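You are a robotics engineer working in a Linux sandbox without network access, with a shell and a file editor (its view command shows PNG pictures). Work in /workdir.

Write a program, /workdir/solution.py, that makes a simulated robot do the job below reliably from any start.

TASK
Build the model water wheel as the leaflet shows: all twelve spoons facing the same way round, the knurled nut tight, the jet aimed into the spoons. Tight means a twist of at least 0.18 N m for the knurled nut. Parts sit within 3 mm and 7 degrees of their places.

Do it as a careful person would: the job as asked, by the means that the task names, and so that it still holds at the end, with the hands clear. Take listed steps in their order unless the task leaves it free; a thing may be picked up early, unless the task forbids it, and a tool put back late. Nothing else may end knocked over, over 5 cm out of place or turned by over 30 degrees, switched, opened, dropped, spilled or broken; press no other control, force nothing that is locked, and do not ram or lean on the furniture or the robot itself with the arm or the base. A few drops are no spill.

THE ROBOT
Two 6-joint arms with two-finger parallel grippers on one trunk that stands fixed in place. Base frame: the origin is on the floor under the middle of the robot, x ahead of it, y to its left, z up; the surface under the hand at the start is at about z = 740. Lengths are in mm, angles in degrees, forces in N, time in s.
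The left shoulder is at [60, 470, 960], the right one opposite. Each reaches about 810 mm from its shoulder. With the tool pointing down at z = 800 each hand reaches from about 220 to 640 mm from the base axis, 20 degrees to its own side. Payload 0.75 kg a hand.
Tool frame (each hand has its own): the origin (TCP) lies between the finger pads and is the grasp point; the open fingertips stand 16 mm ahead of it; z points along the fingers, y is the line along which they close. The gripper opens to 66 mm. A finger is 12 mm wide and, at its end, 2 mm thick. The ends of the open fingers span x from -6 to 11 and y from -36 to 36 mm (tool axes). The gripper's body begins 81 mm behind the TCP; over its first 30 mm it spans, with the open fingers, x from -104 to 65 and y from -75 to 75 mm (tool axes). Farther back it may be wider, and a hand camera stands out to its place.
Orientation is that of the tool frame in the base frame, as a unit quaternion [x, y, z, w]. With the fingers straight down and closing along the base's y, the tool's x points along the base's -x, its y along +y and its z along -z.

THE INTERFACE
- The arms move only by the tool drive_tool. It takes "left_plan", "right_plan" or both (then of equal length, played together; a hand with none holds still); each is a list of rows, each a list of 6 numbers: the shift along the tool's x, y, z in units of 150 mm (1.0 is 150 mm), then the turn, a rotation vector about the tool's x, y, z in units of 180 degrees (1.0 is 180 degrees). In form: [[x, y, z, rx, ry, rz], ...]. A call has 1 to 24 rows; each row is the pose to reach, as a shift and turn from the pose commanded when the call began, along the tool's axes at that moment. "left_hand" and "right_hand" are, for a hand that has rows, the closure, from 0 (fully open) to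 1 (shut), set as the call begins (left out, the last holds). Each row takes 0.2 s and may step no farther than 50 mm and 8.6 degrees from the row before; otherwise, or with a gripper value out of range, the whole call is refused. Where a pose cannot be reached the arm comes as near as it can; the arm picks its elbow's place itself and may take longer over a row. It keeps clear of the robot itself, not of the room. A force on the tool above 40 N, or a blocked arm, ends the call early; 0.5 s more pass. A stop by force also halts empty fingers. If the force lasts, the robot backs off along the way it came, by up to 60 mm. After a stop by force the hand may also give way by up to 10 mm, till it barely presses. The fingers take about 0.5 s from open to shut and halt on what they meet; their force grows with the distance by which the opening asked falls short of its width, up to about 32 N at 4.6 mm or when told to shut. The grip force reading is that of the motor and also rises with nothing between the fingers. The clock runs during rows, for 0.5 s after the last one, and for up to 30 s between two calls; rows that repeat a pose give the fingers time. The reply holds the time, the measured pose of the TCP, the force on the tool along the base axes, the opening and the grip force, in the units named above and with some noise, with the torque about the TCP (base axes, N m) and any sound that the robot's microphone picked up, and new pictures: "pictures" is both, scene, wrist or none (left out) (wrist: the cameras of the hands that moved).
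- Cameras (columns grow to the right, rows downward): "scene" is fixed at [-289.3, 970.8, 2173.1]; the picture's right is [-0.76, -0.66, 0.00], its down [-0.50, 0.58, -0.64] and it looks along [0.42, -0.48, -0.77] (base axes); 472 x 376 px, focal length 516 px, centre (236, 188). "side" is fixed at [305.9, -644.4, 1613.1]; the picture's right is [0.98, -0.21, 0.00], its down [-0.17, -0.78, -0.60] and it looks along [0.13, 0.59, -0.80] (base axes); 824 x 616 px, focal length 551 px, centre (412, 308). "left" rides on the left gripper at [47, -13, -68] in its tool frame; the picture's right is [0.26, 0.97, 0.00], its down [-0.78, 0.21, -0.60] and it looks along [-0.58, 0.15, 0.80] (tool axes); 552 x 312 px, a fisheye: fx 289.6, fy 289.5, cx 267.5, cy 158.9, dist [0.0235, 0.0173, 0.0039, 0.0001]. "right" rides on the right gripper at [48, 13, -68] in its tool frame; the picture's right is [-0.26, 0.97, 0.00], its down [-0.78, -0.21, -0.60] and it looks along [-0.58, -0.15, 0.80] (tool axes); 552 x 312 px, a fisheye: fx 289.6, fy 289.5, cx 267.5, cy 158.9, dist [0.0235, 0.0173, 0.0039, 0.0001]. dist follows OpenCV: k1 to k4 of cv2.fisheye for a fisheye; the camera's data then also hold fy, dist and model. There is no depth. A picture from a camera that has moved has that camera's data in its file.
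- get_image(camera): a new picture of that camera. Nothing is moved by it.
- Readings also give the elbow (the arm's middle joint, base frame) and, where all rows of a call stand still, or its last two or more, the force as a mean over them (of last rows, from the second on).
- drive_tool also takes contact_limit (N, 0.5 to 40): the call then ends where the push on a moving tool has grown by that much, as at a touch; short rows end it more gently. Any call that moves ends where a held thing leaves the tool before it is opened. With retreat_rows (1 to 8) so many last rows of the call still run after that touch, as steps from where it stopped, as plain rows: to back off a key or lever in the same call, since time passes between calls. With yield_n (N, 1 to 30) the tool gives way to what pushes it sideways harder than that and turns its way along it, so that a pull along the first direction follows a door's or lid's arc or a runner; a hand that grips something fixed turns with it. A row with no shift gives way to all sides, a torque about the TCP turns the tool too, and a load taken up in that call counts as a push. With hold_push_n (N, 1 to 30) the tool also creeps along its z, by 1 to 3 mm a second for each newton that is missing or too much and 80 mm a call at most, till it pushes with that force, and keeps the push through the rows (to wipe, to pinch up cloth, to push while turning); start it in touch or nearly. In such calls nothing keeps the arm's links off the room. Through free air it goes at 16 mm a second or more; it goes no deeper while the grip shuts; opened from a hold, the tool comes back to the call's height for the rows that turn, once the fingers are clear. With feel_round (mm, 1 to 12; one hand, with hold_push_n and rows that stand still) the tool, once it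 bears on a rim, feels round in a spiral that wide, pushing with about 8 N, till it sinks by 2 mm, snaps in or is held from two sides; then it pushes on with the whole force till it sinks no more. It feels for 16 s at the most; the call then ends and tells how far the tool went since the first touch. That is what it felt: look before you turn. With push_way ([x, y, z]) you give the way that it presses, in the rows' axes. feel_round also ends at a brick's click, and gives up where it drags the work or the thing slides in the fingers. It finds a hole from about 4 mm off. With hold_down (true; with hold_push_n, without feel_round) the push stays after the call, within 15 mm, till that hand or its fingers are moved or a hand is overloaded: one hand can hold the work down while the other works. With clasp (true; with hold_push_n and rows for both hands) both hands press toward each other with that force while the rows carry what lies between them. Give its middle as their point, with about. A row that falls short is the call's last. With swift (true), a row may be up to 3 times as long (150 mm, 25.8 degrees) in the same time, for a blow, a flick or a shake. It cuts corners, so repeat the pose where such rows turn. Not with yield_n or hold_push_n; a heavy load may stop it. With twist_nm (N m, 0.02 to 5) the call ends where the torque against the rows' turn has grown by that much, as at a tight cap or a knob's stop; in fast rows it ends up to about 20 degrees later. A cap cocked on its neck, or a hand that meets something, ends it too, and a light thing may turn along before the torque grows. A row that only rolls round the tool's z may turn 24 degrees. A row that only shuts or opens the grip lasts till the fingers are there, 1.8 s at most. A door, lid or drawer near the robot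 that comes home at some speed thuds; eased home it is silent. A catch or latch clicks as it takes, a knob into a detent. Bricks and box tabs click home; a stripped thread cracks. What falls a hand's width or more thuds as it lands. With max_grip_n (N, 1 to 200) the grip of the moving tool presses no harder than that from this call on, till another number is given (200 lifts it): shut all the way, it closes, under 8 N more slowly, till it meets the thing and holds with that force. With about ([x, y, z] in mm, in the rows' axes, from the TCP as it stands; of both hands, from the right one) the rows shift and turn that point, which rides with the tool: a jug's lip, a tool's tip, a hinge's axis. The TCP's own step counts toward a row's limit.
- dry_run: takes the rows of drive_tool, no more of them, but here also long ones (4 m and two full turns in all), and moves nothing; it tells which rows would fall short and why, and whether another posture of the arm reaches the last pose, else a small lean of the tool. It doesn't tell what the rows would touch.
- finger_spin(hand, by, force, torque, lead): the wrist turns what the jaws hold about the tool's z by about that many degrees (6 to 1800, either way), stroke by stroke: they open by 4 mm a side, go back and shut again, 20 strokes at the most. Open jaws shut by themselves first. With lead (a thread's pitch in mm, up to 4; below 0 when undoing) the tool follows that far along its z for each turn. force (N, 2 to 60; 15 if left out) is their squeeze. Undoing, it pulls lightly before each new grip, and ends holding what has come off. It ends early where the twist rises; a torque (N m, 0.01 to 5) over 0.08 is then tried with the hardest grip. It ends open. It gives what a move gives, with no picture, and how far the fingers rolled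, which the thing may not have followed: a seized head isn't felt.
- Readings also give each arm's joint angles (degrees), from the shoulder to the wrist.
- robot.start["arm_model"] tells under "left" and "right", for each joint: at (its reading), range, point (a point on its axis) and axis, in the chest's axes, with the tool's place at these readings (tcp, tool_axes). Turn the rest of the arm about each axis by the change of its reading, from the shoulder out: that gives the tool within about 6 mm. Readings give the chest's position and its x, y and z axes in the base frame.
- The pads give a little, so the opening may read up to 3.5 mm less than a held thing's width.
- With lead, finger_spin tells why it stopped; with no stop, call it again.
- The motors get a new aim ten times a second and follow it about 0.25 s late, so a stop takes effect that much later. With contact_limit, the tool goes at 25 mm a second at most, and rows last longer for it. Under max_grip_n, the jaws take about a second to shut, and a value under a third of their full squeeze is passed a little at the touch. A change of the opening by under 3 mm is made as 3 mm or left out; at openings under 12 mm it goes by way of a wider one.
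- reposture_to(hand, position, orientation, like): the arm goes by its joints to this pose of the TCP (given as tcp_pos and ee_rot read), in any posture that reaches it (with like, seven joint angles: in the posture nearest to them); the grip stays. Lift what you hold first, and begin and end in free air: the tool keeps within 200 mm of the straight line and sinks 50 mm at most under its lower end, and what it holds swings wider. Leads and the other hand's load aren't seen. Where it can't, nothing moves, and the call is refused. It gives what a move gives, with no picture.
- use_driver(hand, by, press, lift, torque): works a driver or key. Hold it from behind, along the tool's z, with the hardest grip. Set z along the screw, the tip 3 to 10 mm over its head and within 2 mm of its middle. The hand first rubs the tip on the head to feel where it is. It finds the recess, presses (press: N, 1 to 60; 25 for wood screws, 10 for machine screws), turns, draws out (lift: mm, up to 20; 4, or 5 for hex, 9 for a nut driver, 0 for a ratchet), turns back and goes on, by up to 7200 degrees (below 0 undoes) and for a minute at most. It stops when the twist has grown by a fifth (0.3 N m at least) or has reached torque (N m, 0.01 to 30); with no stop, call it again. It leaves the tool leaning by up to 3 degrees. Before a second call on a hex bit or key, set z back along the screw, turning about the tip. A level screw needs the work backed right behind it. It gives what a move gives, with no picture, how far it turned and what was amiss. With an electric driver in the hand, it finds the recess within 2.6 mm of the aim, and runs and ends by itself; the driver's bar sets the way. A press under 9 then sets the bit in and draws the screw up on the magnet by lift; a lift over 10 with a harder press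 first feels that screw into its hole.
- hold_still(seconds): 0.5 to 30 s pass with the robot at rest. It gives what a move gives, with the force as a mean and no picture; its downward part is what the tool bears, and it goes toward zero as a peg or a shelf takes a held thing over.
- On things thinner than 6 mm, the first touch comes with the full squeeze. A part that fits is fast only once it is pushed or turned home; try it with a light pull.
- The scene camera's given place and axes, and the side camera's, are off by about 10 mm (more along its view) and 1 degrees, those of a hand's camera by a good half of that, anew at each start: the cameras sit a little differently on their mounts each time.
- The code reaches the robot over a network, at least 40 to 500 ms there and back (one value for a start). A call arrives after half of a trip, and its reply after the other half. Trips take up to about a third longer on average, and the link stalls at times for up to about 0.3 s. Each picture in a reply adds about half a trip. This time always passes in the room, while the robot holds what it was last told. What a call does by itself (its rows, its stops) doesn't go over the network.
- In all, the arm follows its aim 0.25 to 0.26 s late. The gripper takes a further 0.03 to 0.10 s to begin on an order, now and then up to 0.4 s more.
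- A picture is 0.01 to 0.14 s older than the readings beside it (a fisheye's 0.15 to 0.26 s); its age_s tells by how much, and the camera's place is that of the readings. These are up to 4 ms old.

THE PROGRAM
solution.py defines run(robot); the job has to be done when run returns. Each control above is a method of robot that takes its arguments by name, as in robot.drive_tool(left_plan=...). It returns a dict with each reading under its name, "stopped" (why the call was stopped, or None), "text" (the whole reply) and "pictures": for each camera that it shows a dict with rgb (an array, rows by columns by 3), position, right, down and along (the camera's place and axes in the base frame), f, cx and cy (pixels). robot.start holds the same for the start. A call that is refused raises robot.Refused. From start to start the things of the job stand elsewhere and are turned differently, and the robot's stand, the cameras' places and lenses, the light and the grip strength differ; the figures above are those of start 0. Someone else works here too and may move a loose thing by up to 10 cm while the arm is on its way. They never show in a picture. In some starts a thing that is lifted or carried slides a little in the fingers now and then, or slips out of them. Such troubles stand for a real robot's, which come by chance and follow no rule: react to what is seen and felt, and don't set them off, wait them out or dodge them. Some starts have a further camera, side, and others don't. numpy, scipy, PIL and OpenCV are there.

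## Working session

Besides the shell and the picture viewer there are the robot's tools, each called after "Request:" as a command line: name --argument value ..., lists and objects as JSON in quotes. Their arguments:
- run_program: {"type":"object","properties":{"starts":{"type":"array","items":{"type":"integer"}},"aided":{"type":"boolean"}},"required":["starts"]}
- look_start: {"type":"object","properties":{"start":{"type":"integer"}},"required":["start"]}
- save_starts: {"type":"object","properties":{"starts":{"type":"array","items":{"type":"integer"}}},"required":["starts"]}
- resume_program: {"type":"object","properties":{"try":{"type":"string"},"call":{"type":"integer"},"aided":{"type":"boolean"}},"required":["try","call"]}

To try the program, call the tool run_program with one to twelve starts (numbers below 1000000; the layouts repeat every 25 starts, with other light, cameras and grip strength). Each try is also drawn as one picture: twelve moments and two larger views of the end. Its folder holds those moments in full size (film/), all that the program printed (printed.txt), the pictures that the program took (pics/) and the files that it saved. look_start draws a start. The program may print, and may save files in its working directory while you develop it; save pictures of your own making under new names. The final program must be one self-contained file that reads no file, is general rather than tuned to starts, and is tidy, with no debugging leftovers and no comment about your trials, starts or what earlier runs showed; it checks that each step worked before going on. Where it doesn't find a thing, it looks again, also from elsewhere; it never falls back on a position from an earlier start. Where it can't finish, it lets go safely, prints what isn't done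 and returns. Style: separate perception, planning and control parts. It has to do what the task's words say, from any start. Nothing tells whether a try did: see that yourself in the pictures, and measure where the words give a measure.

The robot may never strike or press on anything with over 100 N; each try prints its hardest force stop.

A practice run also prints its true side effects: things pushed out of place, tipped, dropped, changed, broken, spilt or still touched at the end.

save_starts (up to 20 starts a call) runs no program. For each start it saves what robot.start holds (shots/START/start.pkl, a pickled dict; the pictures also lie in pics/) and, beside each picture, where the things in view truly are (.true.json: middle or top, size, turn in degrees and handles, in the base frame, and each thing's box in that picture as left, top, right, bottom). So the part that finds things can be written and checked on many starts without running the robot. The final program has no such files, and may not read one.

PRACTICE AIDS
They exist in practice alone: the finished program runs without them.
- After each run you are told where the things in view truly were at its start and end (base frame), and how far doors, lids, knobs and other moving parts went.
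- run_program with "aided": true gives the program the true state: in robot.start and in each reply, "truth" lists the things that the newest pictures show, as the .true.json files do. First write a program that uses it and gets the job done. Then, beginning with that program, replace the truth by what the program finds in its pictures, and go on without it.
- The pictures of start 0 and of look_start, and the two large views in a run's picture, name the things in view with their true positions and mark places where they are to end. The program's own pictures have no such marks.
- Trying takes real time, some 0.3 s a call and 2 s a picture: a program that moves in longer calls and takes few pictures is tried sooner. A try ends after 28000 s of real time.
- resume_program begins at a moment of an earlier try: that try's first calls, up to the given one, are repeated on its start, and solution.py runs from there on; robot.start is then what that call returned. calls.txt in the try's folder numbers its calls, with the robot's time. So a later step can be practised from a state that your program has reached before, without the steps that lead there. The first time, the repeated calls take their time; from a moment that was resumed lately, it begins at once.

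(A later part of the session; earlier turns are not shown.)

```bash
cd /workdir; cat src/64_plan.py
```

```text
# ----------------------------------------------------------------------------------------------------------------
# Planning: which hand takes a part how, and passes it on where
# ----------------------------------------------------------------------------------------------------------------

OTHER = {LEFT: RIGHT, RIGHT: LEFT}
STAND_OFF, LIFT, HOVER = 30.0, 30.0, 14.0
PASS_COST, SHORTLIST = 4.0, 24
LEAST_ROOM, TIGHT_ROOM = 1.8, 0.3
MOST_DRAW = 42.0

# Where hands may meet: the cost, x and y from the axle, and the height over the table.
MEETING_PLACES = ((0, -90, 170, 90), (0.3, -90, 170, 130), (0.6, -130, 110, 130), (1, -120, -150, 130), (1.5, -130, 0, 170))
ALL_TURNS = np.array([nudge(np.r_[0, 0, 0, turn])
                      for turn in Rotation.random(1500, np.random.default_rng(0)).as_rotvec(degrees=True)])

# A hand and its grip; meeting is the pose at which it gets the part from the other hand.
Hold = namedtuple('Hold', 'side grip meeting askew', defaults=(None, STRAIGHT))
Way = namedtuple('Way', 'cost holds')
Stroke = namedtuple('Stroke', 'cost side grip headings')


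def backed(tool, times=1):
    return tool @ shift(0, 0, -times * STAND_OFF)


def arrival(part, hold):
    """The pose of the tool at which the fingers shut on a part."""
    return part.pose @ hold.grip.pose @ hold.askew


def reach_costs(calibration, *poses):
    """The cost of postures; each of the sets of poses has to be within reach."""
    joints = [calibration.rough_joints(some) for some in poses]
    room = np.min([joint_room(some) for some in joints], 0)
    elbow, twist = np.nan_to_num(joints[0][..., 2]), np.nan_to_num(joints[0][..., 3])
    costs = 3 * np.exp(-np.maximum(room, 0) / 7) + 2 * np.exp((LEAST_JOINTS[2] - elbow) / 25) + (twist / 90) ** 2
    return np.where(room > 2, costs, np.inf)


def squeeze_costs(room, least=LEAST_ROOM):
    return np.where(room > least, 4 * np.exp((least - np.maximum(room, least)) / 1.5), np.inf)


@cache
def swept_points(width, gap):
    return np.r_[approach_points(gap), finger_points(width)].astype(np.float32)


# Where room is tight, the sloping backs of the fingers may rub by so much, for each of the swept points.
RUB = np.clip(abs(swept_points(0, 0)[:, 1]) - 1.4, 0, 2.5) * (swept_points(0, 0)[:, 2] > 0)


def grip_points(grips):
    """For each grip, the points (in the part's frame) that the hand takes up as it comes and shuts."""
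    return np.array([apply(grip.pose, swept_points(grip.width, grip.gap)) for grip in grips], np.float32)


@cache
def askew_grips(shape):
    """For each way of coming askew, the grips of a shape as the hand then comes, with what that costs."""
    found = []
    for askew in ASKEW:
        grips = [grip._replace(pose=grip.pose @ askew) for grip in grips_of(shape)]
        room = shape.distances(grip_points([grip._replace(width=grip.gap) for grip in grips])).min(1)
        extras = squeeze_costs(room, TIGHT_ROOM) + np.linalg.norm(step_of(askew)[3:]) / 20
        found.append([grip._replace(cost=grip.cost + extra) for grip, extra in zip(grips, extras)])
    return found


def shortlist(costs, count=SHORTLIST):
    return [k for k in np.argsort(costs)[:count] if np.isfinite(costs[k])]


def cheapest(ways):
    return sorted(ways, key=lambda way: way.cost)


def pair_costs(grip, others):
    """How hard it is for two hands to have a part at once, the one by this grip and the other by each of those."""
    costs = np.full(len(others), np.inf)
    apart = [k for k, other in enumerate(others) if angle_between(grip.pose[:3, 2], other.pose[:3, 2]) > 55]
    if apart:
        hand = hand_things(grip.pose, grip.gap) + hand_things(grip.pose, grip.width)[1:]
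        costs[apart] = squeeze_costs(distances_to(hand, grip_points([others[k] for k in apart])).min(1), 2.0)
    return costs


def joined(heads, tails):
    """For each way of one hold, the best of the tails to which it can pass the part."""
    found = []
    for side in OTHER:
        own = [way for way in heads if way.holds[0].side == side]
        fitting = [way for way in tails if way.holds[0].side != side][:SHORTLIST]
        if own and fitting:
            costs = np.array([tail.cost + pair_costs(tail.holds[0].grip, [way.holds[0].grip for way in own]) for tail in fitting])
            found += [Way(way.cost + PASS_COST + costs[best, k], way.holds + fitting[best].holds)
                      for k, (way, best) in enumerate(zip(own, costs.argmin(0))) if np.isfinite(costs[best, k])]
    return cheapest(found)


class Planner:
    """Finds the ways by which parts get from where they are into their seats."""

    def __init__(self, scene, calibrations):
        self.scene, self.calibrations = scene, calibrations

    def room_costs(self, poses, grips, things, least=LEAST_ROOM, rub=0.0):
        """For the hand with each grip on the part at each pose. It may come close to what is under it."""
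        if not len(grips):
            return np.zeros(0)
        room = self.scene.room(apply_each(poses, grip_points(grips)) + 1.3 * UP, things)
        return squeeze_costs((room + rub).min(1), least)

    def pick_costs(self, side, part, grips, tight=False):
        tools = part.pose @ np.array([grip.pose for grip in grips])
        costs = reach_costs(self.calibrations[side], tools, backed(tools), shift(0, 0, LIFT) @ tools)
        costs += [grip.cost for grip in grips] + 2 * (1 + tools[:, 2, 2]) + 12 * tight * abs(tools[:, 2, 1])
        costs[tools[:, 2, 2] > -0.4] = np.inf
        some = np.flatnonzero(np.isfinite(costs))
        costs[some] += self.room_costs(part.pose, [grips[k] for k in some], self.scene.without(part),
                                       *((TIGHT_ROOM, RUB) if tight else ()))
        return costs

    def picks(self, part, sides, tight):
        """The ways of one hold by which a part can be taken from where it lies, with good room or tight."""
        grips, ways = grips_of(part.shape), []
        for side in sides:
            costs = np.array([self.pick_costs(side, part, some, True) for some in askew_grips(part.shape)]
                             if tight else [self.pick_costs(side, part, grips)])
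            ways += [Way(cost, (Hold(side, grip, askew=ASKEW[k]),))
                     for grip, cost, k in zip(grips, costs.min(0), costs.argmin(0)) if np.isfinite(cost)]
        return cheapest(ways)

    def in_turn(self, parts):
        """Some loose parts: those on the wheel first, then the easiest to take; those last on which another lies."""
        def cost(part):
            above = apply(part.pose, part.shape.outline) + np.multiply.outer([4, 9, 16, 25], UP)[:, None]
            covered = distances_to([other for other in parts if other is not part], above).min() < 0.5
            ease = min([way.cost for way in self.picks(part, OTHER, False)], default=50)
            return ease + 200 * covered - 100 * self.scene.on_wheel(part)
        return sorted(parts, key=cost)

    def goal_costs(self, side, shape, grips, goals):
        """For each goal and grip, the cost of the arm's postures while it seats the part."""
        tools = goals[:, None] @ np.array([grip.pose for grip in grips])
        hovering = shift(0, 0, seat_of(shape).entry + HOVER) @ tools
        costs = reach_costs(self.calibrations[side], tools, hovering, backed(tools))
        costs[tools[..., 2, 2] > -0.45] = np.inf
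        camera_low = np.maximum(-tools[..., 2, 0], 0)
        costs += [root_cost(grip) for grip in grips] if shape is SPOON else 8 * camera_low
        some = np.isfinite(costs)
        costs[some] += np.maximum(0, 12 - self.scene.off_leaflet(apply_each(tools[some], PALM.corners)).min(-1))
        return costs

    def nearest_goal(self, side, joints, shape, grip, goals):
        """The number of the goal that suits a grip, and the arm's present joints, best."""
        lengths = travel(joints, self.calibrations[side].rough_joints(goals @ grip.pose))
        return np.argmin(self.goal_costs(side, shape, [grip], goals)[:, 0] + np.nan_to_num(lengths) / 250)

    def seated(self, ways, shape, goals, things, least=LEAST_ROOM):
        """Those of some ways of one hold that can end in a seat (taken or not), with that added to their costs."""
        found, things = [], [thing for thing in things if thing not in self.scene.seated(shape)]
        for side in OTHER:
            own = [way for way in ways if way.holds[0].side == side]
            if own:
                costs = self.goal_costs(side, shape, [way.holds[0].grip for way in own], goals)
                best, costs = costs.argmin(0), costs.min(0)
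                some = np.flatnonzero(np.isfinite(costs))
                costs[some] += self.room_costs(goals[best[some]], [own[k].holds[0].grip for k in some], things, least)
                found += [Way(way.cost + cost, way.holds) for way, cost in zip(own, costs) if np.isfinite(cost)]
        return cheapest(found)

    def meeting(self, shape, grips, things):
        """The cost of the best pose of a part at which the hands can have it by these grips (by side), and the pose."""
        stand = self.scene.stand
        middle = np.mean([apply(grip.pose, PINCH) for grip in grips.values()], 0)
        points = np.concatenate([apply(grip.pose, hand_points(grip.gap)) for grip in grips.values()] + [shape.outline])
        best = (np.inf, None)
        for extra, x, y, height in MEETING_PLACES:
            if extra < best[0] - 1:
                place = shift(max(stand.place[0] + x, 340), stand.place[1] + y, TABLE + height)
                poses = place @ ALL_TURNS @ shift(-middle)
                costs = extra + sum(reach_costs(self.calibrations[side], poses @ grip.pose, poses @ backed(grip.pose, 2))
                                    for side, grip in grips.items())
                some = np.array(shortlist(costs, 16), int)
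                for k in some[self.scene.room(apply_each(poses[some], points), things).min(1) > ROUTE_ROOM][:1]:
                    best = min(best, (costs[k], poses[k]), key=lambda item: item[0])
        return best

    def met(self, way, shape, things):
        """The way with a place for each of its passes."""
        cost, holds = way.cost, way.holds[:1]
        for giver, taker in zip(way.holds, way.holds[1:]):
            extra, pose = self.meeting(shape, {giver.side: giver.grip, taker.side: taker.grip}, things)
            cost, holds = cost + 0.5 * extra, holds + (taker._replace(meeting=pose),)
        return Way(cost, holds)

    def way(self, shape, firsts, goals, things, least=LEAST_ROOM):
        """The best way from one of the first holds to one of the goals, with up to two passes; or None."""
        if not len(goals):
            return None
        found, tails = self.seated(firsts, shape, goals, things, least)[:1], None
        spare = [Way(grip.cost, (Hold(side, grip),)) for side in OTHER for grip in grips_of(shape)]
        for passes in (1, 2):
            if not firsts or found and found[0].cost < firsts[0].cost + passes * (PASS_COST + 2):
                break
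            tails = self.seated(spare, shape, goals, things) if tails is None else joined(spare, tails)
            met = (self.met(way, shape, things) for way in joined(firsts, tails)[:SHORTLIST])
            found = cheapest(found + list(itertools.islice((way for way in met if np.isfinite(way.cost)), 3)))
        return found[0] if found else None

    def way_from_table(self, part, goals, sides=tuple(OTHER)):
        things = self.scene.without(part)
        ways = (self.way(part.shape, self.picks(part, sides, tight), goals, things) for tight in (False, True))
        return next(filter(None, ways), None)

    def way_from_hand(self, side, shape, grip, goals):
        return self.way(shape, [Way(0.0, (Hold(side, grip),))], goals, self.scene.things, least=-1.0)

    def stroke(self, side, grips, frame, things, most):
        """The grip, and the headings from first to last, of a long clockwise turn of a frame about its z; or None."""
        step, calibration = 5, self.calibrations[side]
        headings = np.arange(720, 0, -step)
        turns = frame @ np.array([rz(angle) for angle in headings[:360 // step]])
        found = []
        for grip in grips:
            joints = calibration.rough_joints(turns @ grip.pose)
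            costs = reach_costs(calibration, turns @ grip.pose, turns @ backed(grip.pose))
            free = (joint_room(joints) > 6) & (abs(joints - np.roll(joints, 1, 0)).max(1) < 3 * step)
            free[free] = self.scene.room(apply_each(turns[free] @ grip.pose, hand_points(grip.gap)), things).min(1) > 9
            costs[~free] = np.inf
            for count in range(7, most // step + 2, 6):
                means = np.lib.stride_tricks.sliding_window_view(np.tile(costs, 2), count).mean(1)[:len(turns)]
                first = means.argmin()
                found.append(Stroke(means[first] + grip.cost - count * step / 30, side, grip, headings[first:first + count]))
        return min((stroke for stroke in found if np.isfinite(stroke.cost)), key=lambda stroke: stroke.cost, default=None)

    def wheel_turn(self, hold, slots, free):
        """By how many slots the wheel should be turned (anticlockwise), for a hold to get at its free slots."""
        costs = self.goal_costs(hold.side, SPOON, [hold.grip], slots)[:, 0]
        handy = costs < costs.min() + 1.2
        if handy[free].any():
            return 0
        return max(range(-SLOTS // 2, SLOTS // 2), key=lambda count: (handy & np.roll(free, count)).sum() - abs(count) / 9)

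    def steadyings(self, side):
        """The best grips by which a hand can keep the wheel from turning, each with its cost and its spoon."""
        grips = pinches(shift(32, 0, 0) @ rx(180), STEM_WIDTH, (-45, -55), (1.0,))
        found = []
        for spoon in self.scene.seated(SPOON):
            tools = spoon.pose @ np.array([grip.pose for grip in grips])
            costs = (reach_costs(self.calibrations[side], tools, backed(tools))
                     + self.room_costs(spoon.pose, grips, self.scene.without(spoon)))
            found += [(cost, spoon, grip) for cost, grip in zip(costs, grips) if np.isfinite(cost)]
        return sorted(found, key=lambda item: item[0])[:12]

    def tightening(self, nut):
        """The best stroke to turn the nut, with the spoon and the grip by which the other hand holds; or None."""
        found = []
        for side in OTHER:
            for cost, spoon, grip in self.steadyings(OTHER[side]):
                holder = hand_things(spoon.pose @ grip.pose, grip.gap)
                stroke = self.stroke(side, NUT_GRIPS, shift(nut.place), holder, 120)
                found += [(stroke.cost + 0.4 * cost, stroke, spoon, grip)] if stroke else []
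        return min(found, key=lambda item: item[0])[1:] if found else None

    def stand_shift(self, stand, home):
        """The shift of the stand, not far from its home, after which a hand will get at the socket; None if none helps."""
        ways = [Way(0.0, (Hold(side, grip),)) for side in OTHER for grip in grips_of(NOZZLE)]

        def cost(move):
            pose = shift(move) @ stand.pose
            wheel = Thing(WHEEL, pose @ seat_of(HUB).poses[0])
            found = self.seated(ways, NOZZLE, pose @ seat_of(NOZZLE).poses, [stand.at(pose), wheel], TIGHT_ROOM)
            return found[0].cost if found else np.inf

        moves = [home + apply(rz(veer), [-MOST_DRAW, 0, 0]) - stand.place for veer in range(-20, 21, 10)]
        moves = [move for move in moves if np.linalg.norm(move) < MOST_DRAW + 5
                 and distances_to(self.scene.without(stand), apply(stand.pose, STAND.outline) + move).min() > 2]
        best = min(moves, key=cost, default=None)
        return best if moves and cost(np.zeros(3)) > cost(best) + 3 else None

    def resting_pose(self, side, load, points):
        """A pose of the tool at which its load lies low on a free, flat spot; or None. The points are those of both."""
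        radius = load.shape.radius + 20
        disc = np.concatenate([np.c_[circle(share * radius), np.zeros(24)] for share in (0, 0.4, 0.7, 1)])
        (x0, y0), (x1, y1) = self.scene.bounds + [[radius + 40], [-radius - 40]]
        spots = np.mgrid[x0:x1:15, y0:y1:15, TABLE:TABLE + MAT + 1:MAT].reshape(3, -1).T
        room = self.scene.room(spots[:, None] + disc + 6 * UP, self.scene.things)
        spots = spots[(abs(room - 6) < 2).all(1)]
        turns = ALL_TURNS[ALL_TURNS[:, 2, 2] < -0.4] @ shift(-load.centre)
        lows = apply_each(turns, points)[..., 2].min(1)
        handy = SHOULDERS[side] + [380, 100 * INWARD[side], 0]
        for spot in sorted(spots, key=lambda point: np.linalg.norm((point - handy)[:2]))[:40]:
            poses = np.array([shift(spot - low * UP) for low in lows]) @ turns
            for k in shortlist(reach_costs(self.calibrations[side], poses, backed(poses)) - lows / 2, 8):
                if self.scene.room(apply(poses[k], points) + 4 * UP, self.scene.things).min() > 2:
                    return poses[k]
        return None
```

```bash
cd /workdir; cat src/80_job.py src/30_kit.py
```

```text
# ----------------------------------------------------------------------------------------------------------------
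# The job
# ----------------------------------------------------------------------------------------------------------------

ATTEMPTS = 14
TIGHT_TWIST, MOST_TURNS = 0.2, 7


class Job:
    """The steps of the leaflet. Each is checked, and tried again if it did not work."""

    def __init__(self, robot):
        self.crew = Crew(robot)
        self.arms, self.scene, self.planner = self.crew.arms, self.crew.scene, self.crew.planner
        self.missing, self.stand_home = {}, None

    def steps(self):
        def fitting(shape):
            return f'fit the {shape.name}', partial(self.fit, shape, 1)

        spoons = [(f'fit spoon {count}', partial(self.fit, SPOON, count)) for count in range(1, SLOTS + 1)]
        return [('find the parts', self.find_parts), ('set the stand within reach', self.set_stand), fitting(WASHER),
                fitting(HUB), *spoons, ('check the spoons', self.check_spoons), fitting(COVER), fitting(NUT),
                ('tighten the nut', self.tighten), fitting(PULLEY), fitting(NOZZLE),
                ('take the hands away', self.clear_hands)]

    def persist(self, name, step):
        """Returns whether the step was done in the end."""
        trouble = None
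        for attempt in range(ATTEMPTS):
            try:
                if trouble:
                    self.recover(trouble, afresh=attempt % 5 == 0)
                step()
                return True
            except Trouble as error:
                print(f'{name}: {error}')
                trouble = error
        return False

    def recover(self, trouble, afresh):
        """Frees the hands, and brings the scene up to date after some trouble. Afresh, a load is put down."""
        for arm in self.arms.values():
            if arm.load is not None and arm.gap < EMPTY_GAP:
                self.missing[arm.load.shape] = np.r_[arm.held()[0].centre[:2], TABLE + 20]
                arm.load = arm.grip = None
        for arm in self.arms.values():
            self.crew.withdraw(arm)
        if isinstance(trouble, Astray):
            if trouble.thing.base is None and trouble.thing.shape is not STAND:
                self.missing[trouble.thing.shape] = trouble.thing.centre
                self.scene.things[:] = self.scene.without(trouble.thing)
            else:
                self.find_stand()
        for arm in self.arms.values():
            if arm.load is not None and (afresh or arm.load.merit < POOR_MERIT):
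                self.crew.put_down(arm)

    def free_arm(self, point):
        """The empty hand that is nearest to a point, with the other out of its way."""
        arm = min((arm for arm in self.arms.values() if arm.load is None),
                  key=lambda arm: np.linalg.norm(point - SHOULDERS[arm.side]))
        self.crew.park(arm.mate)
        return arm

    def survey(self):
        for arm in self.arms.values():
            if arm.gap < FULL_GAP - 3:
                arm.set_gap(FULL_GAP)
        return self.crew.survey(self.arms[RIGHT]) + self.crew.survey(self.arms[LEFT])

    def find_parts(self):
        views = self.survey()
        self.scene.furnish(*read_surveys(views))
        self.stand_home = self.scene.stand.place.copy()
        for shape in LOOKS:
            self.scene.things += find(views, shape, self.scene, SLOTS if shape is SPOON else 1)

    def set_stand(self):
        """Draws the stand a little nearer, if the hands could hardly get at its socket where it is."""
        stand = self.scene.stand
        if self.planner.stand_shift(stand, self.stand_home) is not None:
            arm = self.free_arm(stand.place)
            self.look_at_base(arm, WASHER)
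            move = self.planner.stand_shift(stand, self.stand_home)
            if move is not None:
                self.crew.draw_stand(arm, stand, move)
                self.look_at_base(arm, WASHER)

    def find_stand(self):
        stand = self.scene.stand
        point = stand.place + 60 * UP
        views = self.crew.inspect(self.free_arm(point), point, 4, 240)
        self.scene.move(stand, find_landmark(views, STAND, stand.place[:2] + [[-260], [260]]).pose)
        self.stand_home = stand.place.copy()

    def search(self, shape, views, bounds=None):
        """Adds a part of a shape to the scene, if the views show one on the table or on the stand."""
        for raised in (0, 25, 50):
            found = find(views, shape, self.scene, 1, bounds, raised)
            self.scene.things += found
            if found:
                return True
        return False

    def search_near(self, shape, point):
        arm, views = self.free_arm(point), []
        for height, reach in ((180, 140), (270, 240)):
            views += self.crew.inspect(arm, point, 3, height)
            if self.search(shape, views, point[:2] + [[-reach], [reach]]):
                return

    def base_for(self, shape):
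        return self.scene.all(seat_of(shape).base)[0]

    def places_for(self, shape):
        return self.base_for(shape).pose @ seat_of(shape).poses

    def free_places(self, shape, part=None):
        """For each place of a shape's seat, whether it is free, or will be once a part has been taken."""
        return np.array([all(thing is part for thing in self.scene.at_place(shape, pose)) for pose in self.places_for(shape)])

    def choose(self, shape):
        """A loose part of a shape, and its way. It is looked for where it went missing, or else everywhere."""
        if shape in self.missing:
            self.search_near(shape, self.missing.pop(shape))
        if not self.scene.loose(shape) and not self.search(shape, self.survey()):
            raise Trouble(f'no {shape.name} is to be seen')
        for part in self.planner.in_turn(self.scene.loose(shape)):
            way = self.planner.way_from_table(part, self.places_for(shape))
            if way:
                return part, way
        part = self.scene.loose(shape)[0]
        self.look_at_base(self.free_arm(self.places_for(shape)[0, :3, 3]), shape)
        self.crew.check_part(part, self.crew.inspect(self.free_arm(part.centre), part.centre, 3))
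        raise Trouble(f'the hands cannot get at the {shape.name}')

    def fetch(self, shape):
        """Takes up a part. Returns the views of its base that were taken for it."""
        part, way = self.choose(shape)
        base_views, last = [], way.holds[-1]
        if shape is not SPOON or not self.scene.seated(SPOON):
            base_views = self.look_at_base(self.arms[last.side], shape)
        if shape is SPOON and not self.scene.on_wheel(part):
            base_views = self.turn_wheel_to(last) or base_views

        def way_for(hand):
            places = self.places_for(shape)
            return (self.planner.way_from_table(part, places[self.free_places(shape, part)], [hand.side])
                    or self.scene.on_wheel(part) and self.planner.way_from_table(part, places, [hand.side]))

        first = self.arms[way.holds[0].side]
        for arm in (first, first.mate):
            if arm is first or way_for(arm):
                self.crew.park(arm.mate)
                views = self.crew.inspect(arm, part.centre, 2)
                self.crew.check_part(part, views)
                way = way_for(arm)
                if way:
                    self.crew.take(arm, part, way.holds[0], views)
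                    return base_views
        raise Trouble(f'the hands cannot get at the {shape.name}')

    def turn_wheel_to(self, hold):
        """Turns the wheel till a hold can get at a free slot. Returns the views taken after that, if it was turned."""
        views = []
        for _ in range(4):
            turn = self.planner.wheel_turn(hold, self.places_for(SPOON), self.free_places(SPOON))
            if not turn:
                break
            self.crew.turn_wheel(self.base_for(SPOON), turn * 360 // SLOTS)
            views = self.look_at_base(self.arms[hold.side], SPOON)
        return views

    def look_at_base(self, arm, shape):
        """Brings the place of a shape's seat up to date. Returns the views that were taken."""
        base, seat = self.base_for(shape), seat_of(shape)
        self.crew.park(arm.mate)
        views = self.crew.inspect(arm, apply(base.pose, seat.poses[:, :3, 3].mean(0) + seat.entry / 2 * UP), 2)
        self.crew.check_base(base, views)
        if shape is PULLEY:
            base.pose = refit_square(views, base, self.scene)
        return views

    def carrier(self):
        return next((arm for arm in self.arms.values() if arm.load is not None), None)

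    def fit(self, shape, count):
        """Sees to it that so many parts of a shape are in their places."""
        while len(self.scene.seated(shape)) < count:
            if self.carrier():
                self.crew.check_load(self.carrier(), self.carrier().look())
            base_views = self.look_at_base(self.carrier(), shape) if self.carrier() else self.fetch(shape)
            base, places = self.base_for(shape), seat_of(shape).poses[self.free_places(shape)]
            for _ in range(5):
                arm = self.carrier()
                grip = arm.grip._replace(pose=inverse(arm.load.pose))
                way = self.planner.way_from_hand(arm.side, shape, grip, base.pose @ places)
                if way is None:
                    self.crew.put_down(arm)
                    raise Trouble(f'the {shape.name} has to be taken anew')
                if len(way.holds) == 1:
                    break
                self.crew.pass_over(arm, way.holds[1])
            else:
                raise Trouble(f'the {shape.name} still lies wrongly in the hand')
            self.crew.park(arm.mate)
            place = places[self.planner.nearest_goal(arm.side, arm.joints, shape, grip, base.pose @ places)]
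            self.crew.seat(arm, base, place, [view for view in base_views if view.calibration is arm.calibration])
            self.check_seated(arm, shape, place, [self.crew.release(arm, arm.grip.gap, picture=True)])

    def check_seated(self, arm, shape, place, views):
        """Checks that a part is in a place on its base, from more sides if some views leave doubt."""
        base = self.base_for(shape)
        part = Thing(shape, base.pose @ place)
        self.scene.set_place(shape, part.pose, part)
        found, lead = refit_seated(views, shape, part.pose, self.scene)
        if lead < DOUBT:
            views = self.crew.inspect(arm, part.centre, 2)
            self.crew.check_base(base, views)
            self.scene.things.remove(part)
            found, lead = refit_seated(views, shape, base.pose @ place, self.scene)
        if lead < -DOUBT:
            self.scene.set_place(shape, base.pose @ place, found)
            self.crew.check_part(found, views)
            raise Trouble(f'the {shape.name} is not in its place')
        self.scene.set_place(shape, base.pose @ place, Thing(shape, base.pose @ place, base))

    def check_spoons(self):
        """Looks the wheel over; spoons that are not in their slots are fitted again."""
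        self.fit(SPOON, SLOTS)
        hub = self.base_for(SPOON)
        arm = self.free_arm(hub.centre)
        views = self.crew.inspect(arm, hub.centre, 4, 190)
        self.crew.check_base(hub, views)
        if len(self.scene.seated(SPOON)) < SLOTS:
            raise Trouble('a slot is empty')
        for slot in seat_of(SPOON).poses:
            self.check_seated(arm, SPOON, slot, views)

    def tighten(self):
        """One hand holds the wheel by a spoon, and the other turns the nut till both feel the twist."""
        hub, nut = self.base_for(NUT), self.scene.seated(NUT)[0]
        plan = self.planner.tightening(nut)
        if plan is None:
            raise Trouble('the hands cannot both get at the wheel')
        stroke, spoon, grip = plan
        arm = self.arms[stroke.side]
        self.look_at_base(arm.mate, NUT)
        arm.mate.set_gap(grip.gap)
        self.crew.move(arm.mate, backed(spoon.pose @ grip.pose))
        self.crew.reach(arm.mate, spoon.pose @ grip.pose)
        self.crew.shut(arm.mate, grip)
        self.crew.check_base(hub, self.crew.inspect(arm, nut.place, 2, 130))

        def tools():
            return [shift(nut.place) @ rz(turn) @ stroke.grip.pose for turn in stroke.headings]

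        arm.set_gap(stroke.grip.gap)
        self.crew.move(arm, backed(tools()[0]))
        self.crew.reach(arm, tools()[0])
        twists, idle, sweep = [], 0, np.ptp(stroke.headings)
        for _ in range(MOST_TURNS * 360 // sweep):
            self.crew.shut(arm, stroke.grip, GENTLE_SQUEEZE + 3 * max(idle // 180 - 1, 0))
            tight = self.turn_nut(arm, tools(), nut.place, twists)
            arm.set_gap(stroke.grip.gap)
            if tight:
                gap = self.check_nut(nut, arm.go_straight(backed(arm.pose), pace=5, picture=True), 0)
                break
            gap = self.check_nut(nut, arm.go_along(tools()[::-1], picture=True), PITCH * sweep / 360)
            idle += sweep * (gap < 0.8)
        self.crew.release(arm.mate, grip.gap)
        if not tight or gap > 2:
            raise Trouble('the nut is not tight on the cover')

    def turn_nut(self, arm, tools, centre, twists):
        """Makes one stroke, a little at a time, and notes the twists. It ends when the nut has clearly felt tight."""
        for first in range(1, len(tools), 4):
            arm.go_along([shift(-0.7 * UP) @ tool for tool in tools[first:first + 4]], free=False)
            both = arm.twist_about(centre), -arm.mate.twist_about(centre)
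            twists.append(min(np.mean(both), min(both) + 0.06))
            if sum(max(twist - TIGHT_TWIST, 0) for twist in twists) > 0.15:
                return True
        return False

    def check_nut(self, nut, view, sunk):
        """Sees where the nut is after it should have sunk by so much. Returns how far it is above the cover."""
        hub, lowest = nut.base, DRUM_TOP + COVER_TOP + NUT_HEIGHT / 2
        nut.pose = hub.pose @ shift(0, 0, max(apply(inverse(hub.pose), nut.place)[2] - sunk, lowest))
        laden, others = self.scene.laden(hub), self.scene.without(hub, *self.scene.borne_by(hub))
        self.scene.move_base(hub, align([view], laden, AXLE_SD, NARROW, others).pose)
        nut.pose = refit([view], nut, np.array([0.3, 0.3, 1.5, 0.3, 0.3, 0.3]), self.scene.things).pose
        return apply(inverse(hub.pose), nut.place)[2] - lowest

    def clear_hands(self):
        for arm in self.arms.values():
            if arm.load is not None:
                self.crew.put_down(arm)
        for arm in self.arms.values():
            self.crew.park(arm)


def run(robot):
    job = Job(robot)
    steps = job.steps()
    for index, (name, step) in enumerate(steps):
        if not job.persist(name, step):
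            print('Not done:', ', '.join(name for name, _ in steps[index:-1]))
            job.persist(*steps[-1])
            return
    print('The water wheel is built.')
# ----------------------------------------------------------------------------------------------------------------
# The kit
# ----------------------------------------------------------------------------------------------------------------

TABLE = 740.0
MAT = 10.0
SLOTS = 12
BOSS_TOP, AXLE_TOP, SOCKET_TOP = 33.6, 106.0, 39.0
SOCKET, HOLDER = (-93.3, 104.4), (22.3, -88.1)
CRADLES = list(itertools.product((-103.4, 26.6), range(-100, 101, 40)))
FLANGE_TOP, SLOT_FLOOR, DRUM_TOP, THREAD_TOP, HUB_TOP = 5.8, 8.3, 21.85, 52.0, 69.0
COVER_TOP, WASHER_HEIGHT, NUT_HEIGHT, PULLEY_HEIGHT, PEG_LENGTH = 16.0, 8.0, 12.0, 18.0, 18.2
THREAD_START, PITCH = 46.3, 2.0
ROOT_RADIUS, STEM_HEIGHT, STEM_WIDTH = 35.25, 13.8, 6.1
LEAFLET_WIDTH, LEAFLET_FACE = 420.0, shift(0, 0, 4) @ ry(29.5)


def rack_shape():
    solids = [block(299, 259, 0, MAT, spacing=5)]
    for x, y in CRADLES:
        solids.append(block(43.2, 18.2, MAT, MAT + 5.7, x, y, 3))
        solids += [block(9.8, 4.4, MAT + 5.7, MAT + 12.5, x - 3.5, y + side, 3) for side in (-5.87, 5.87)]
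    return Shape('rack', solids, 1.5)


def tray_shape():
    holder = prism([rectangle(40.2, 40.2, *HOLDER), rectangle(18.6, 18.6, *HOLDER)], MAT, MAT + 20)
    pegs = [tube(0, radius, MAT, MAT + height).placed(shift(x, y, 0))
            for x, y, radius, height in ((-45, -29.9, 10.4, 8.2), (-115.3, -37.8, 4.9, 6.5), (105.3, -92, 7, 8.1))]
    return Shape('tray', [block(299.7, 260, 0, MAT, spacing=5), holder, *pegs], 2.0)


def stand_shape():
    board = 19.3
    return Shape('stand', [
        block(240, 260, 0, board, spacing=5), lathe([(0, board), (30, board), (22, BOSS_TOP), (0, BOSS_TOP)]),
        lathe([(0, BOSS_TOP), (5.9, BOSS_TOP), (5.9, 100.6), (3.2, AXLE_TOP), (0, AXLE_TOP)]),
        prism([rectangle(39.4, 39.4, *SOCKET), rectangle(18.8, 18.8, *SOCKET)], board, SOCKET_TOP)], 2.0)


def hub_shape():
    drum, neck, pocket, inner, outer, bore = 52.05, 3.36, 6.28, 34.9, 42.55, 6.0
    slot = [(outer, -neck), (outer, -pocket), (inner, -pocket), (inner, pocket), (outer, pocket), (outer, neck)]
    first = np.arcsin(neck / drum)
    rim = [(drum * np.cos(a), drum * np.sin(a)) for a in np.linspace(first, 2 * np.pi / SLOTS - first, 5)]
    outline = np.concatenate([np.array(slot + rim) @ rz(360 / SLOTS * k)[:2, :2].T for k in range(SLOTS)])
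    return Shape('hub', [tube(bore, 76.3, 0, FLANGE_TOP, 3.5), tube(bore, drum, FLANGE_TOP, SLOT_FLOOR, 3.5),
                         prism([outline], SLOT_FLOOR, DRUM_TOP),
                         tube(bore, 11.8, DRUM_TOP, 37.4), tube(bore, 11.8, 37.4, THREAD_TOP),
                         prism([rectangle(16.5, 16.5), circle(bore, 18)], THREAD_TOP, HUB_TOP)], mass=0.17)


def spoon_shape():
    """Along x from the root; it stands in the wheel with z up, and its bowl opens towards -y."""
    width, length, depth, wall = 13.65, 15.8, 10.3, 1.8
    angles = np.radians(np.linspace(0, 90, 8))
    profile = np.r_[np.c_[np.sin(angles) * width, -np.cos(angles) * depth],
                    np.c_[np.sin(angles) * (width - wall), -np.cos(angles) * (depth - wall)][::-1]]
    bowl = lathe(profile, 2).placed(shift(59.5, -3.5, 0) @ np.diag([length / width, 1, 1, 1]) @ rx(90))
    half = STEM_HEIGHT / 2
    return Shape('spoon', [block(7, 12, -half, half, 3.5, spacing=1.5),
                           block(36.4, STEM_WIDTH, -half, half, 25.2, spacing=2), bowl], 0.75, 0.045)


def pulley_shape():
    half, hole = PULLEY_HEIGHT / 2, rectangle(17.3, 17.3)
    return Shape('pulley', [prism([circle(27, 60), hole], -half, 3.5 - half),
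                            prism([circle(22, 48), hole], 3.5 - half, half - 3.5),
                            prism([circle(27, 60), hole], half - 3.5, half)])


def nozzle_shape():
    """A block on a square peg; the jet leaves along x."""
    return Shape('nozzle', [block(24.1, 25, 0, 28.8, spacing=2), block(18.1, 18.1, -PEG_LENGTH, 0, spacing=2),
                            lathe([(0, 0), (10, 0), (3.8, 22.3), (0, 22.3)], 2).placed(shift(12, 0, 15.6) @ ry(90)),
                            tube(0, 5.7, 0, 13.1, 2).placed(shift(-12, 0, 15.6) @ ry(-90))])


RACK, TRAY, STAND, HUB = rack_shape(), tray_shape(), stand_shape(), hub_shape()
SPOON, PULLEY, NOZZLE = spoon_shape(), pulley_shape(), nozzle_shape()
BOWL, SQUARE = Shape('bowl', SPOON.solids[-1:], SPOON.cell), Shape('square', HUB.solids[-1:])
PADDLE = Shape('paddle', [block(24, STEM_WIDTH, -STEM_HEIGHT / 2, STEM_HEIGHT / 2, 31.4, spacing=2), *BOWL.solids])
WASHER = Shape('washer', [tube(6.2, 20, -WASHER_HEIGHT / 2, WASHER_HEIGHT / 2, 2)])
NUT = Shape('nut', [tube(12, 22.4, -NUT_HEIGHT / 2, NUT_HEIGHT / 2, 2)])
COVER = Shape('cover', [lathe([(12, 0), (52.1, 0), (52.1, 3.8), (23.8, 3.8), (23.8, COVER_TOP), (12, COVER_TOP)])])
WHEEL = Shape('wheel', [lathe([(0, 0), (100, 2), (110.6, 15), (108, 22), (102, 27.3), (95, 28.8), (28, 26), (27, 70),
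                               (0, 70)], 8)], 1.5)
LEAFLET = Shape('leaflet', [block(2, LEAFLET_WIDTH, 0, 297, 1, spacing=8).placed(LEAFLET_FACE)], 5.0)

# Where the kit keeps parts, by their shape and that of the mat.
HOMES = {(SPOON, RACK): [shift(x - 18.1, y, MAT + 14.4) for x, y in CRADLES],
         (NOZZLE, TRAY): [shift(*HOLDER, MAT + 20) @ rz(yaw) for yaw in range(0, 360, 90)]}
```

```bash
cd /workdir; cat src/58_check.py; cat dev/main.py; cat dev/go.sh dev/lg.sh
```

```text
# ----------------------------------------------------------------------------------------------------------------
# Perception: checking on known things
# ----------------------------------------------------------------------------------------------------------------

POOR_MERIT = 0.55
LOOSE_SD = np.array([3, 3, 2, 5, 5, 5])
BASE_SD = np.array([3, 3, 1, 0.3, 0.3, 3])
SEATED_SD = np.array([2, 2, 2, 3, 3, 3])
HELD_SD = np.array([2, 0.3, 2, 3, 3, 1.5])
OFFERED_SD = np.array([3, 3, 3, 4, 4, 4])
AXLE_SD = np.array([1, 1, 0.3, 0.1, 0.1, 1])
NARROW, WIDE = (2.4, 1.5, 1.2), (7, 4.5, 2.4, 1.5, 1.2)

# The turn by which a part faces the wrong way, and the piece of it that tells. A lead within DOUBT tells nothing.
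TELLTALES = {SPOON: (rx(180), BOWL), NOZZLE: (rz(180), NOZZLE)}
DOUBT = 6.0


def fitted(views, start, sd, spreads, others, pivot=None, handicap=0.0):
    found = align(views, start, sd, spreads, others, pivot)
    found.merit = merit(views, found, others, 1.5) - handicap
    return found


def refit(views, thing, sd, others, pivot=None):
    """A known thing where the views have it."""
    return best_of([fitted(views, thing, sd, NARROW, others, pivot), fitted(views, thing, sd, WIDE, others, pivot, 0.01)])


def refit_loose(views, part, scene):
    """A loose part near where it was."""
    others = scene.without(part)
    found = refit(views, part, LOOSE_SD, others)
    found.merit -= unrest(found, others)
    return found if found.merit > GOOD_MERIT + 0.15 else best_of([found, settle(views, part, others)])


def refit_held(view, shape, grip, others):
    """A part in the hand that took a view, by a grip from which it may have slid; a spoon may have rolled over."""
    pinch, pose = view.tool @ shift(PINCH - 2 * UP), view.tool @ inverse(grip.pose)
    bare = copy.copy(view)
    bare.blinds = []
    fits = [refit([bare], Thing(shape, pose), HELD_SD, others, pinch)]
    if fits[0].merit < GOOD_MERIT:
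        rolled = shape is SPOON and abs(view.gap + 1 - grip.width) > 3
        starts = [Thing(shape, pinch @ shift(x, 0, z) @ ry(angle) @ inverse(pinch) @ pose @ rx(roll)) for x, z, angle, roll
                  in itertools.product((-6, 0, 6), (-4, 0, 4), range(-60, 61, 10), (0, 90, 270) if rolled else (0,))]
        starts.sort(key=lambda start: -merit([bare], start, others, 5))
        fits += [fitted([bare], start, HELD_SD, WIDE, others, pinch, 0.04 if rolled else 0.14) for start in starts[:8]]
    return best_of(fits)


def refit_offered(views, tool, part):
    """A part that the other hand holds at a pose of its tool. It may have pivoted, and the arms may disagree."""
    pinch, sight = tool @ shift(PINCH - 2 * UP), unit(part.centre - views[-1].place)
    aside = unit(cross(sight, part.pose[:3, 0]))
    steps = list(itertools.product(np.arange(-6, 7, 1.5), (-4, 0, 4), range(-24, 25, 2)))
    moves = np.array([shift(a * aside + b * cross(aside, sight)) @ pinch @ ry(angle) @ inverse(pinch)
                      for a, b, angle in steps])
    fits = [fitted(views, part.at(moves[k] @ part.pose), OFFERED_SD, NARROW, (), handicap=0.002 * abs(steps[k][2]))
            for k in np.argsort(-edge_scores(views, part, moves))[:8]]
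    return best_of([refit(views, part, OFFERED_SD, ()), *fits])


def evidence(views, thing, others):
    """How many more edges of a thing the views show than chance would."""
    total = 0.0
    for view, trace in trace_all(views, thing, others, None):
        apart = np.unique((trace.pixels // 4).astype(int) @ [1000, 1], return_index=True)[1]
        total += (support(view, trace, 1.2)[apart] - 0.4).sum()
    return total


def either_way(views, part, fit, others):
    """Fits a part as it should face and the other way. Returns the fit to go by, and the lead of the first."""
    if part.shape not in TELLTALES:
        return fit(part), np.inf
    turn, telltale = TELLTALES[part.shape]
    fits = fit(part), fit(part.at(part.pose @ turn))
    own, other = (40 * found.merit + evidence(views, Thing(telltale, found.pose), others) for found in fits)
    return fits[int(own - other < -DOUBT)], own - other


def deviation(shape, pose, other):
    """How far apart two poses of a shape are, in mm and in degrees. A round part may turn about its axis."""
    distance = np.linalg.norm(apply(pose, shape.centre) - apply(other, shape.centre))
    if shape in (WASHER, HUB, COVER, NUT):
        return distance, angle_between(pose[:3, 2], other[:3, 2])
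    return distance, np.linalg.norm(step_between(pose, other)[3:])


def refit_seated(views, shape, goal, scene):
    """The part that should sit at a pose, and the lead by which it does so the right way round."""
    others = scene.without(*scene.at_place(shape, goal))
    found, lead = either_way(views, Thing(shape, goal), partial(refit, views, sd=SEATED_SD, others=others), others)
    too_low = max((apply(goal, shape.centre) - found.centre)[2], 0)
    distance, angle = deviation(shape, shift(too_low * UP) @ found.pose, goal)
    return found, lead if found.merit > POOR_MERIT and distance < 3.5 and angle < 7 else -np.inf


def refit_base(views, base, scene):
    """The pose of the stand or the hub near where it was, or None. The hub may have spun; whole slots are not told."""
    raised = scene.stand.place[2] - TABLE
    pose = shift(0, 0, np.clip(raised, -2.5, 2.5) - raised) @ levelled(base.pose)
    start, others = base.at(pose), scene.without(base)
    if base.shape is HUB and scene.seated(COVER):
        start, others = scene.laden(base).at(pose), scene.without(base, *scene.borne_by(base))
    found = refit(views, start, BASE_SD, others)
    if base.shape is HUB:
        spun = [fitted(views, found.at(found.pose @ rz(yaw)), BASE_SD, WIDE, others, None, 0.01) for yaw in (10, 20)]
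        found = best_of([found, *spun])
    last = edge_support(views[-1:], found, others, 1.5)
    if edge_share(views, found, others, 1.5) < 0.4 or (len(last) > 40 and last.mean() < 0.33):
        return None
    turn = heading((inverse(pose) @ found.pose)[:2, 0])
    return found.pose @ rz(wrap(turn, 360 / SLOTS) - turn)


def refit_square(views, hub, scene):
    """The pose of the hub's square end. The slots leave three ways open in which it may be turned."""
    poses = [hub.pose @ rz(360 / SLOTS * k) for k in range(3)]
    return best_of([refit(views, Thing(SQUARE, pose), AXLE_SD, scene.without(hub)) for pose in poses]).pose


def slot_signs(views, hub, slots):
    """For each slot of the hub, how clearly (from -1 to 1) the views show a spoon standing out of it."""
    paddles, signs = [Thing(PADDLE, slot) for slot in slots], []
    for paddle in paddles:
        edges = edge_support(views, paddle, [hub, *paddles], 1.5)
        likeness = edges.mean() + 0.7 * tint_share(views, paddle, brass, [hub, *paddles])
        signs.append(np.clip((likeness - 0.46) / 0.15, -1, 1) * ramp(len(edges), 20, 80))
    return np.array(signs)


def filled_slots(signs, before):
    """Which slots are filled, by their signs and by what was known before the wheel may have spun."""
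    def likelihood(count):
        return signs @ np.roll(before, count) - 0.7 * (count != 0) - 0.02 * abs(count)

    before = np.roll(before, max(range(-SLOTS // 2, SLOTS // 2), key=likelihood))
    return np.where(abs(signs) > 0.7, signs > 0, before)
"""dev runner: the real Job with logging, snapshots, checkpoints. RESUME='run_dir/ck_x.pkl' resumes."""
from lib import *
import lib, copyreg, traceback, resource
def _shape(name,k): return [v for v in vars(lib).values() if isinstance(v,Shape) and v.name==name][k]
def _red(sh):
    same=[v for v in vars(lib).values() if isinstance(v,Shape) and v.name==sh.name]; return _shape,(sh.name,[id(v) for v in same].index(id(sh)))
copyreg.pickle(Shape,_red)
View.__getstate__=lambda s:{**s.__dict__,'tensors':{},'rgb':None,'free':None}
View.__copy__=lambda s:(lambda v:(v.__dict__.update(s.__dict__),v)[1])(View.__new__(View))
from t9 import wdesc
class Spy:
    def __init__(s,r): s.r=r; s.start=r.start; s.n=0; s.last=r.start; s.seen=None
    def __getstate__(s): return {'n':s.n}
    def __setstate__(s,d): s.__dict__.update(d)
    def __getattr__(s,name):
        if name.startswith('__') or name=='r': raise AttributeError(name)
        if name=='Refused': return s.r.Refused
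        def f(**k):
            rep=getattr(s.r,name)(**k); s.n+=1; s.last=rep; s.seen=rep.get('truth') or s.seen
            for w in ('thud','crack','click'):
                if w in rep['text']: log('SOUND',w)
            return rep
        return f
S=[None]
def log(*a):
    with open('log.txt','a') as f: print(S[0].n if S[0] else 0,*[np.round(x,1) if isinstance(x,np.ndarray) else f'{x:.2f}' if isinstance(x,float) else x for x in a],file=f)
def patch(owner,name):
    def deco(f):
        old=getattr(owner,name); setattr(owner,name,lambda *a,**k:f(old,*a,**k))
    return deco
def caller(skip=('<lambda>','_')):
    return [f.name for f in traceback.extract_stack()[:-1] if '/src/' in f.filename and f.name not in ('<genexpr>','<listcomp>')][-1]
@patch(Arm,'view_of')
def _(old,s,reply):
    v=old(s,reply); v.n=S[0].n; return v
DEPTH=[0]
def record(tag,views,thing,f,others,t,extra='',sd=None):
    st=np.r_[f.centre-thing.centre,step_between(thing.pose,f.pose)[3:]]
    log(' ',tag,thing.shape.name,views[-1].calibration.side[0],len(views),'m',float(f.merit),st,extra,f'{time.process_time()-t:.1f}s')
    if not glob.glob(f'o{S[0].n:04d}_{tag}_{thing.shape.name}*'): cv2.imwrite(f'o{S[0].n:04d}_{tag}_{thing.shape.name}.jpg',overlay(views[-1],f.pieces(),1.5,[o for o in others if o is not thing]),[1,80])
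    with open('refits.pkl','ab') as o: pickle.dump((S[0].n,tag,views,thing,sd,list(others),None,f),o)
def deep(old,*a,**k):
    DEPTH[0]+=1
    try: return old(*a,**k)
    finally: DEPTH[0]-=1
LAST=[None]
@patch(lib,'refit')
def _(old,views,thing,sd,others,pivot=None):
    t=time.process_time(); f=old(views,thing,sd,others,pivot); LAST[0]=f
    if not DEPTH[0]: record(caller().replace('refit_',''),views,thing,f,others,t,sd=sd)
    return f
@patch(lib,'refit_loose')
def _(old,views,part,scene):
    t=time.process_time(); f=deep(old,views,part,scene); record('loose',views,part,f,scene.without(part),t); return f
@patch(lib,'refit_held')
def _(old,view,shape,grip,others):
    t=time.process_time(); f=deep(old,view,shape,grip,others); bare=copy.copy(view); bare.blinds=[]
    record('held',[bare],Thing(shape,view.tool@inverse(grip.pose)),f,others,t,f'gap {view.gap:.1f}',sd=grip); return f
@patch(lib,'either_way')
def _(old,views,part,fit,others):
    t=time.process_time(); top=not DEPTH[0]; f,lead=deep(old,views,part,fit,others); LAST[0]=lead
    if top: record('offered',views,part,f,others,t,f'lead {lead:.0f}')
    return f,lead
@patch(lib,'refit_seated')
def _(old,views,shape,goal,scene):
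    t=time.process_time(); f,lead=deep(old,views,shape,goal,scene); record('seated',views,Thing(shape,goal),f,scene.without(*scene.at_place(shape,goal)),t,f'lead {LAST[0]:.0f}'+' OFF'*bool(lead==-np.inf)); return f,lead
@patch(lib,'refit_base')
def _(old,views,base,scene):
    t=time.process_time(); p=deep(old,views,base,scene); f=LAST[0]
    if p is not None: m=f.merit; f=f.at(p); f.merit=m
    record('base',views,base.at(base.pose),f,scene.without(base),t,'LOST'*(p is None)); return p
@patch(lib,'filled_slots')
def _(old,signs,before):
    r=old(signs,before); pic=lambda b:''.join('.X'[int(x)] for x in b)
    if (r!=before).any() or (signs*(2*r-1)<-0.2).any(): log('  CENSUS',pic(before),pic(r),signs)
    return r
@patch(Planner,'way')
def _(old,s,shape,*a,**k):
    t=time.process_time(); w=old(s,shape,*a,**k); log('  way',caller()[4:],wdesc(shape,w),f'{time.process_time()-t:.1f}s'); return w
@patch(Crew,'shut')
def _(old,s,arm,grip,*a):
    try: old(s,arm,grip,*a)
    finally: log('  shut',arm.side[0],'gap',float(arm.gap),'of',grip.width)
@patch(Crew,'reach')
def _(old,s,arm,goal):
    try: old(s,arm,goal)
    finally: log('  reach',step_between(arm.pose,goal))
@patch(Crew,'lower')
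def _(old,s,arm,goal,entry):
    follow=arm.follow; out=[]
    def f(aims,*a,**k):
        r=follow(aims,*a,**k); d=apply(inverse(goal),(arm.pose@arm.load.pose)[:3,3]); out.append(('o' if len(aims)>12 else '')+f'{d[0]:.1f},{d[1]:.1f},{(arm.pose@arm.load.pose-goal)[2,3]:.1f}'); return r
    arm.follow=f
    try:
        ok=old(s,arm,goal,entry)
        if ok and arm.load.shape is NOZZLE and hasattr(arm.robot,'r'):
            for h in (-8,-16,-1): arm.go_straight(shift(0,0,h)@goal@inverse(arm.load.pose),pace=2,free=False); out.append(f'F{arm.force[2]:.0f}')
        return ok
    finally: del arm.follow; log('  lower',' '.join(out))
@patch(Crew,'turn_wheel')
def _(old,s,hub,angle): log('  turn_wheel',angle); return old(s,hub,angle)
@patch(Crew,'draw_stand')
def _(old,s,arm,stand,move):
    p=stand.place.copy(); old(s,arm,stand,move); log('! draw',move,stand.place-p)
@patch(Crew,'put_down')
def _(old,s,arm): log('  put_down'); return old(s,arm)
@patch(Arm,'twist_about')
def _(old,s,p):
    t=old(s,p); TW.append(f'{t*100:.0f}'); return t
TW=[]
@patch(Job,'check_nut')
def _(old,s,*a):
    g=old(s,*a); log('  nut gap',float(g),'twists',' '.join(TW)); TW.clear(); return g
@patch(lib,'find')
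def _(old,views,shape,*a,**k):
    t=time.process_time(); f=old(views,shape,*a,**k); log('  find',shape.name,' '.join(f'{x.merit:.2f}' for x in f),f[0].centre if len(f)==1 else '',f'{time.process_time()-t:.0f}s'); return f
@patch(Job,'choose')
def _(old,s,shape):
    part,way=old(s,shape); log('  chose',shape.name,part.centre); return part,way
@patch(Job,'recover')
def _(old,s,trouble,**k):
    log('TROUBLE',trouble); 
    if S[0] and S[0].seen: pickle.dump(S[0].seen,open(f'truth{S[0].n}.pkl','wb'))
    return old(s,trouble,**k)
def start(robot,resume=None,upto=99,spoons=13):
    skip=False
    if resume:
        job,spy,index=pickle.load(open('/workdir/runs/'+resume,'rb')); spy.r=robot; spy.start=spy.last=robot.start; spy.seen=None
    else: spy=Spy(robot); job=Job(spy); index=0
    S[0]=spy; steps=job.steps(); t0=time.time()
    for k,(name,step) in list(enumerate(steps))[index:upto]:
        if 3<k<17 and (skip or k-3>spoons): continue
        log('STEP',k,name,f'{time.time()-t0:.0f}s')
        try: ok=job.persist(name,step)
        except Exception: log(traceback.format_exc()); print(traceback.format_exc()[-600:]); ok=False
        skip|=not ok
        if not ok:
            log('FAILED',name); print('NOT DONE',name); job.persist(*steps[-1])
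            if k<4: break
        pickle.dump((job,spy,k+1),open(f'ck_{k+1}.pkl','wb'))
    log('END',f'cpu {time.process_time():.0f}s wall {time.time()-t0:.0f}s mem {resource.getrusage(0).ru_maxrss//1024}MB')
#!/bin/bash
# go.sh [resume ck] [upto]
printf "import sys; sys.path[:0]=['/workdir/dev']\nfrom main import start\ndef run(robot): start(robot,%s,%s)\n" "$([ -n "$1" ] && echo "'$1'" || echo None)" "${2:-99}" > /workdir/solution.py
#!/bin/bash
# usage: lg.sh run start from to
awk -v a=$3 -v b=$4 '$1>=a && $1<=b' /workdir/runs/$1_start$2/log.txt | sed -E 's/ [0-9.]+s$//; s/  +/ /g; s/\[ /[/' | cut -c1-${5:-170}
```

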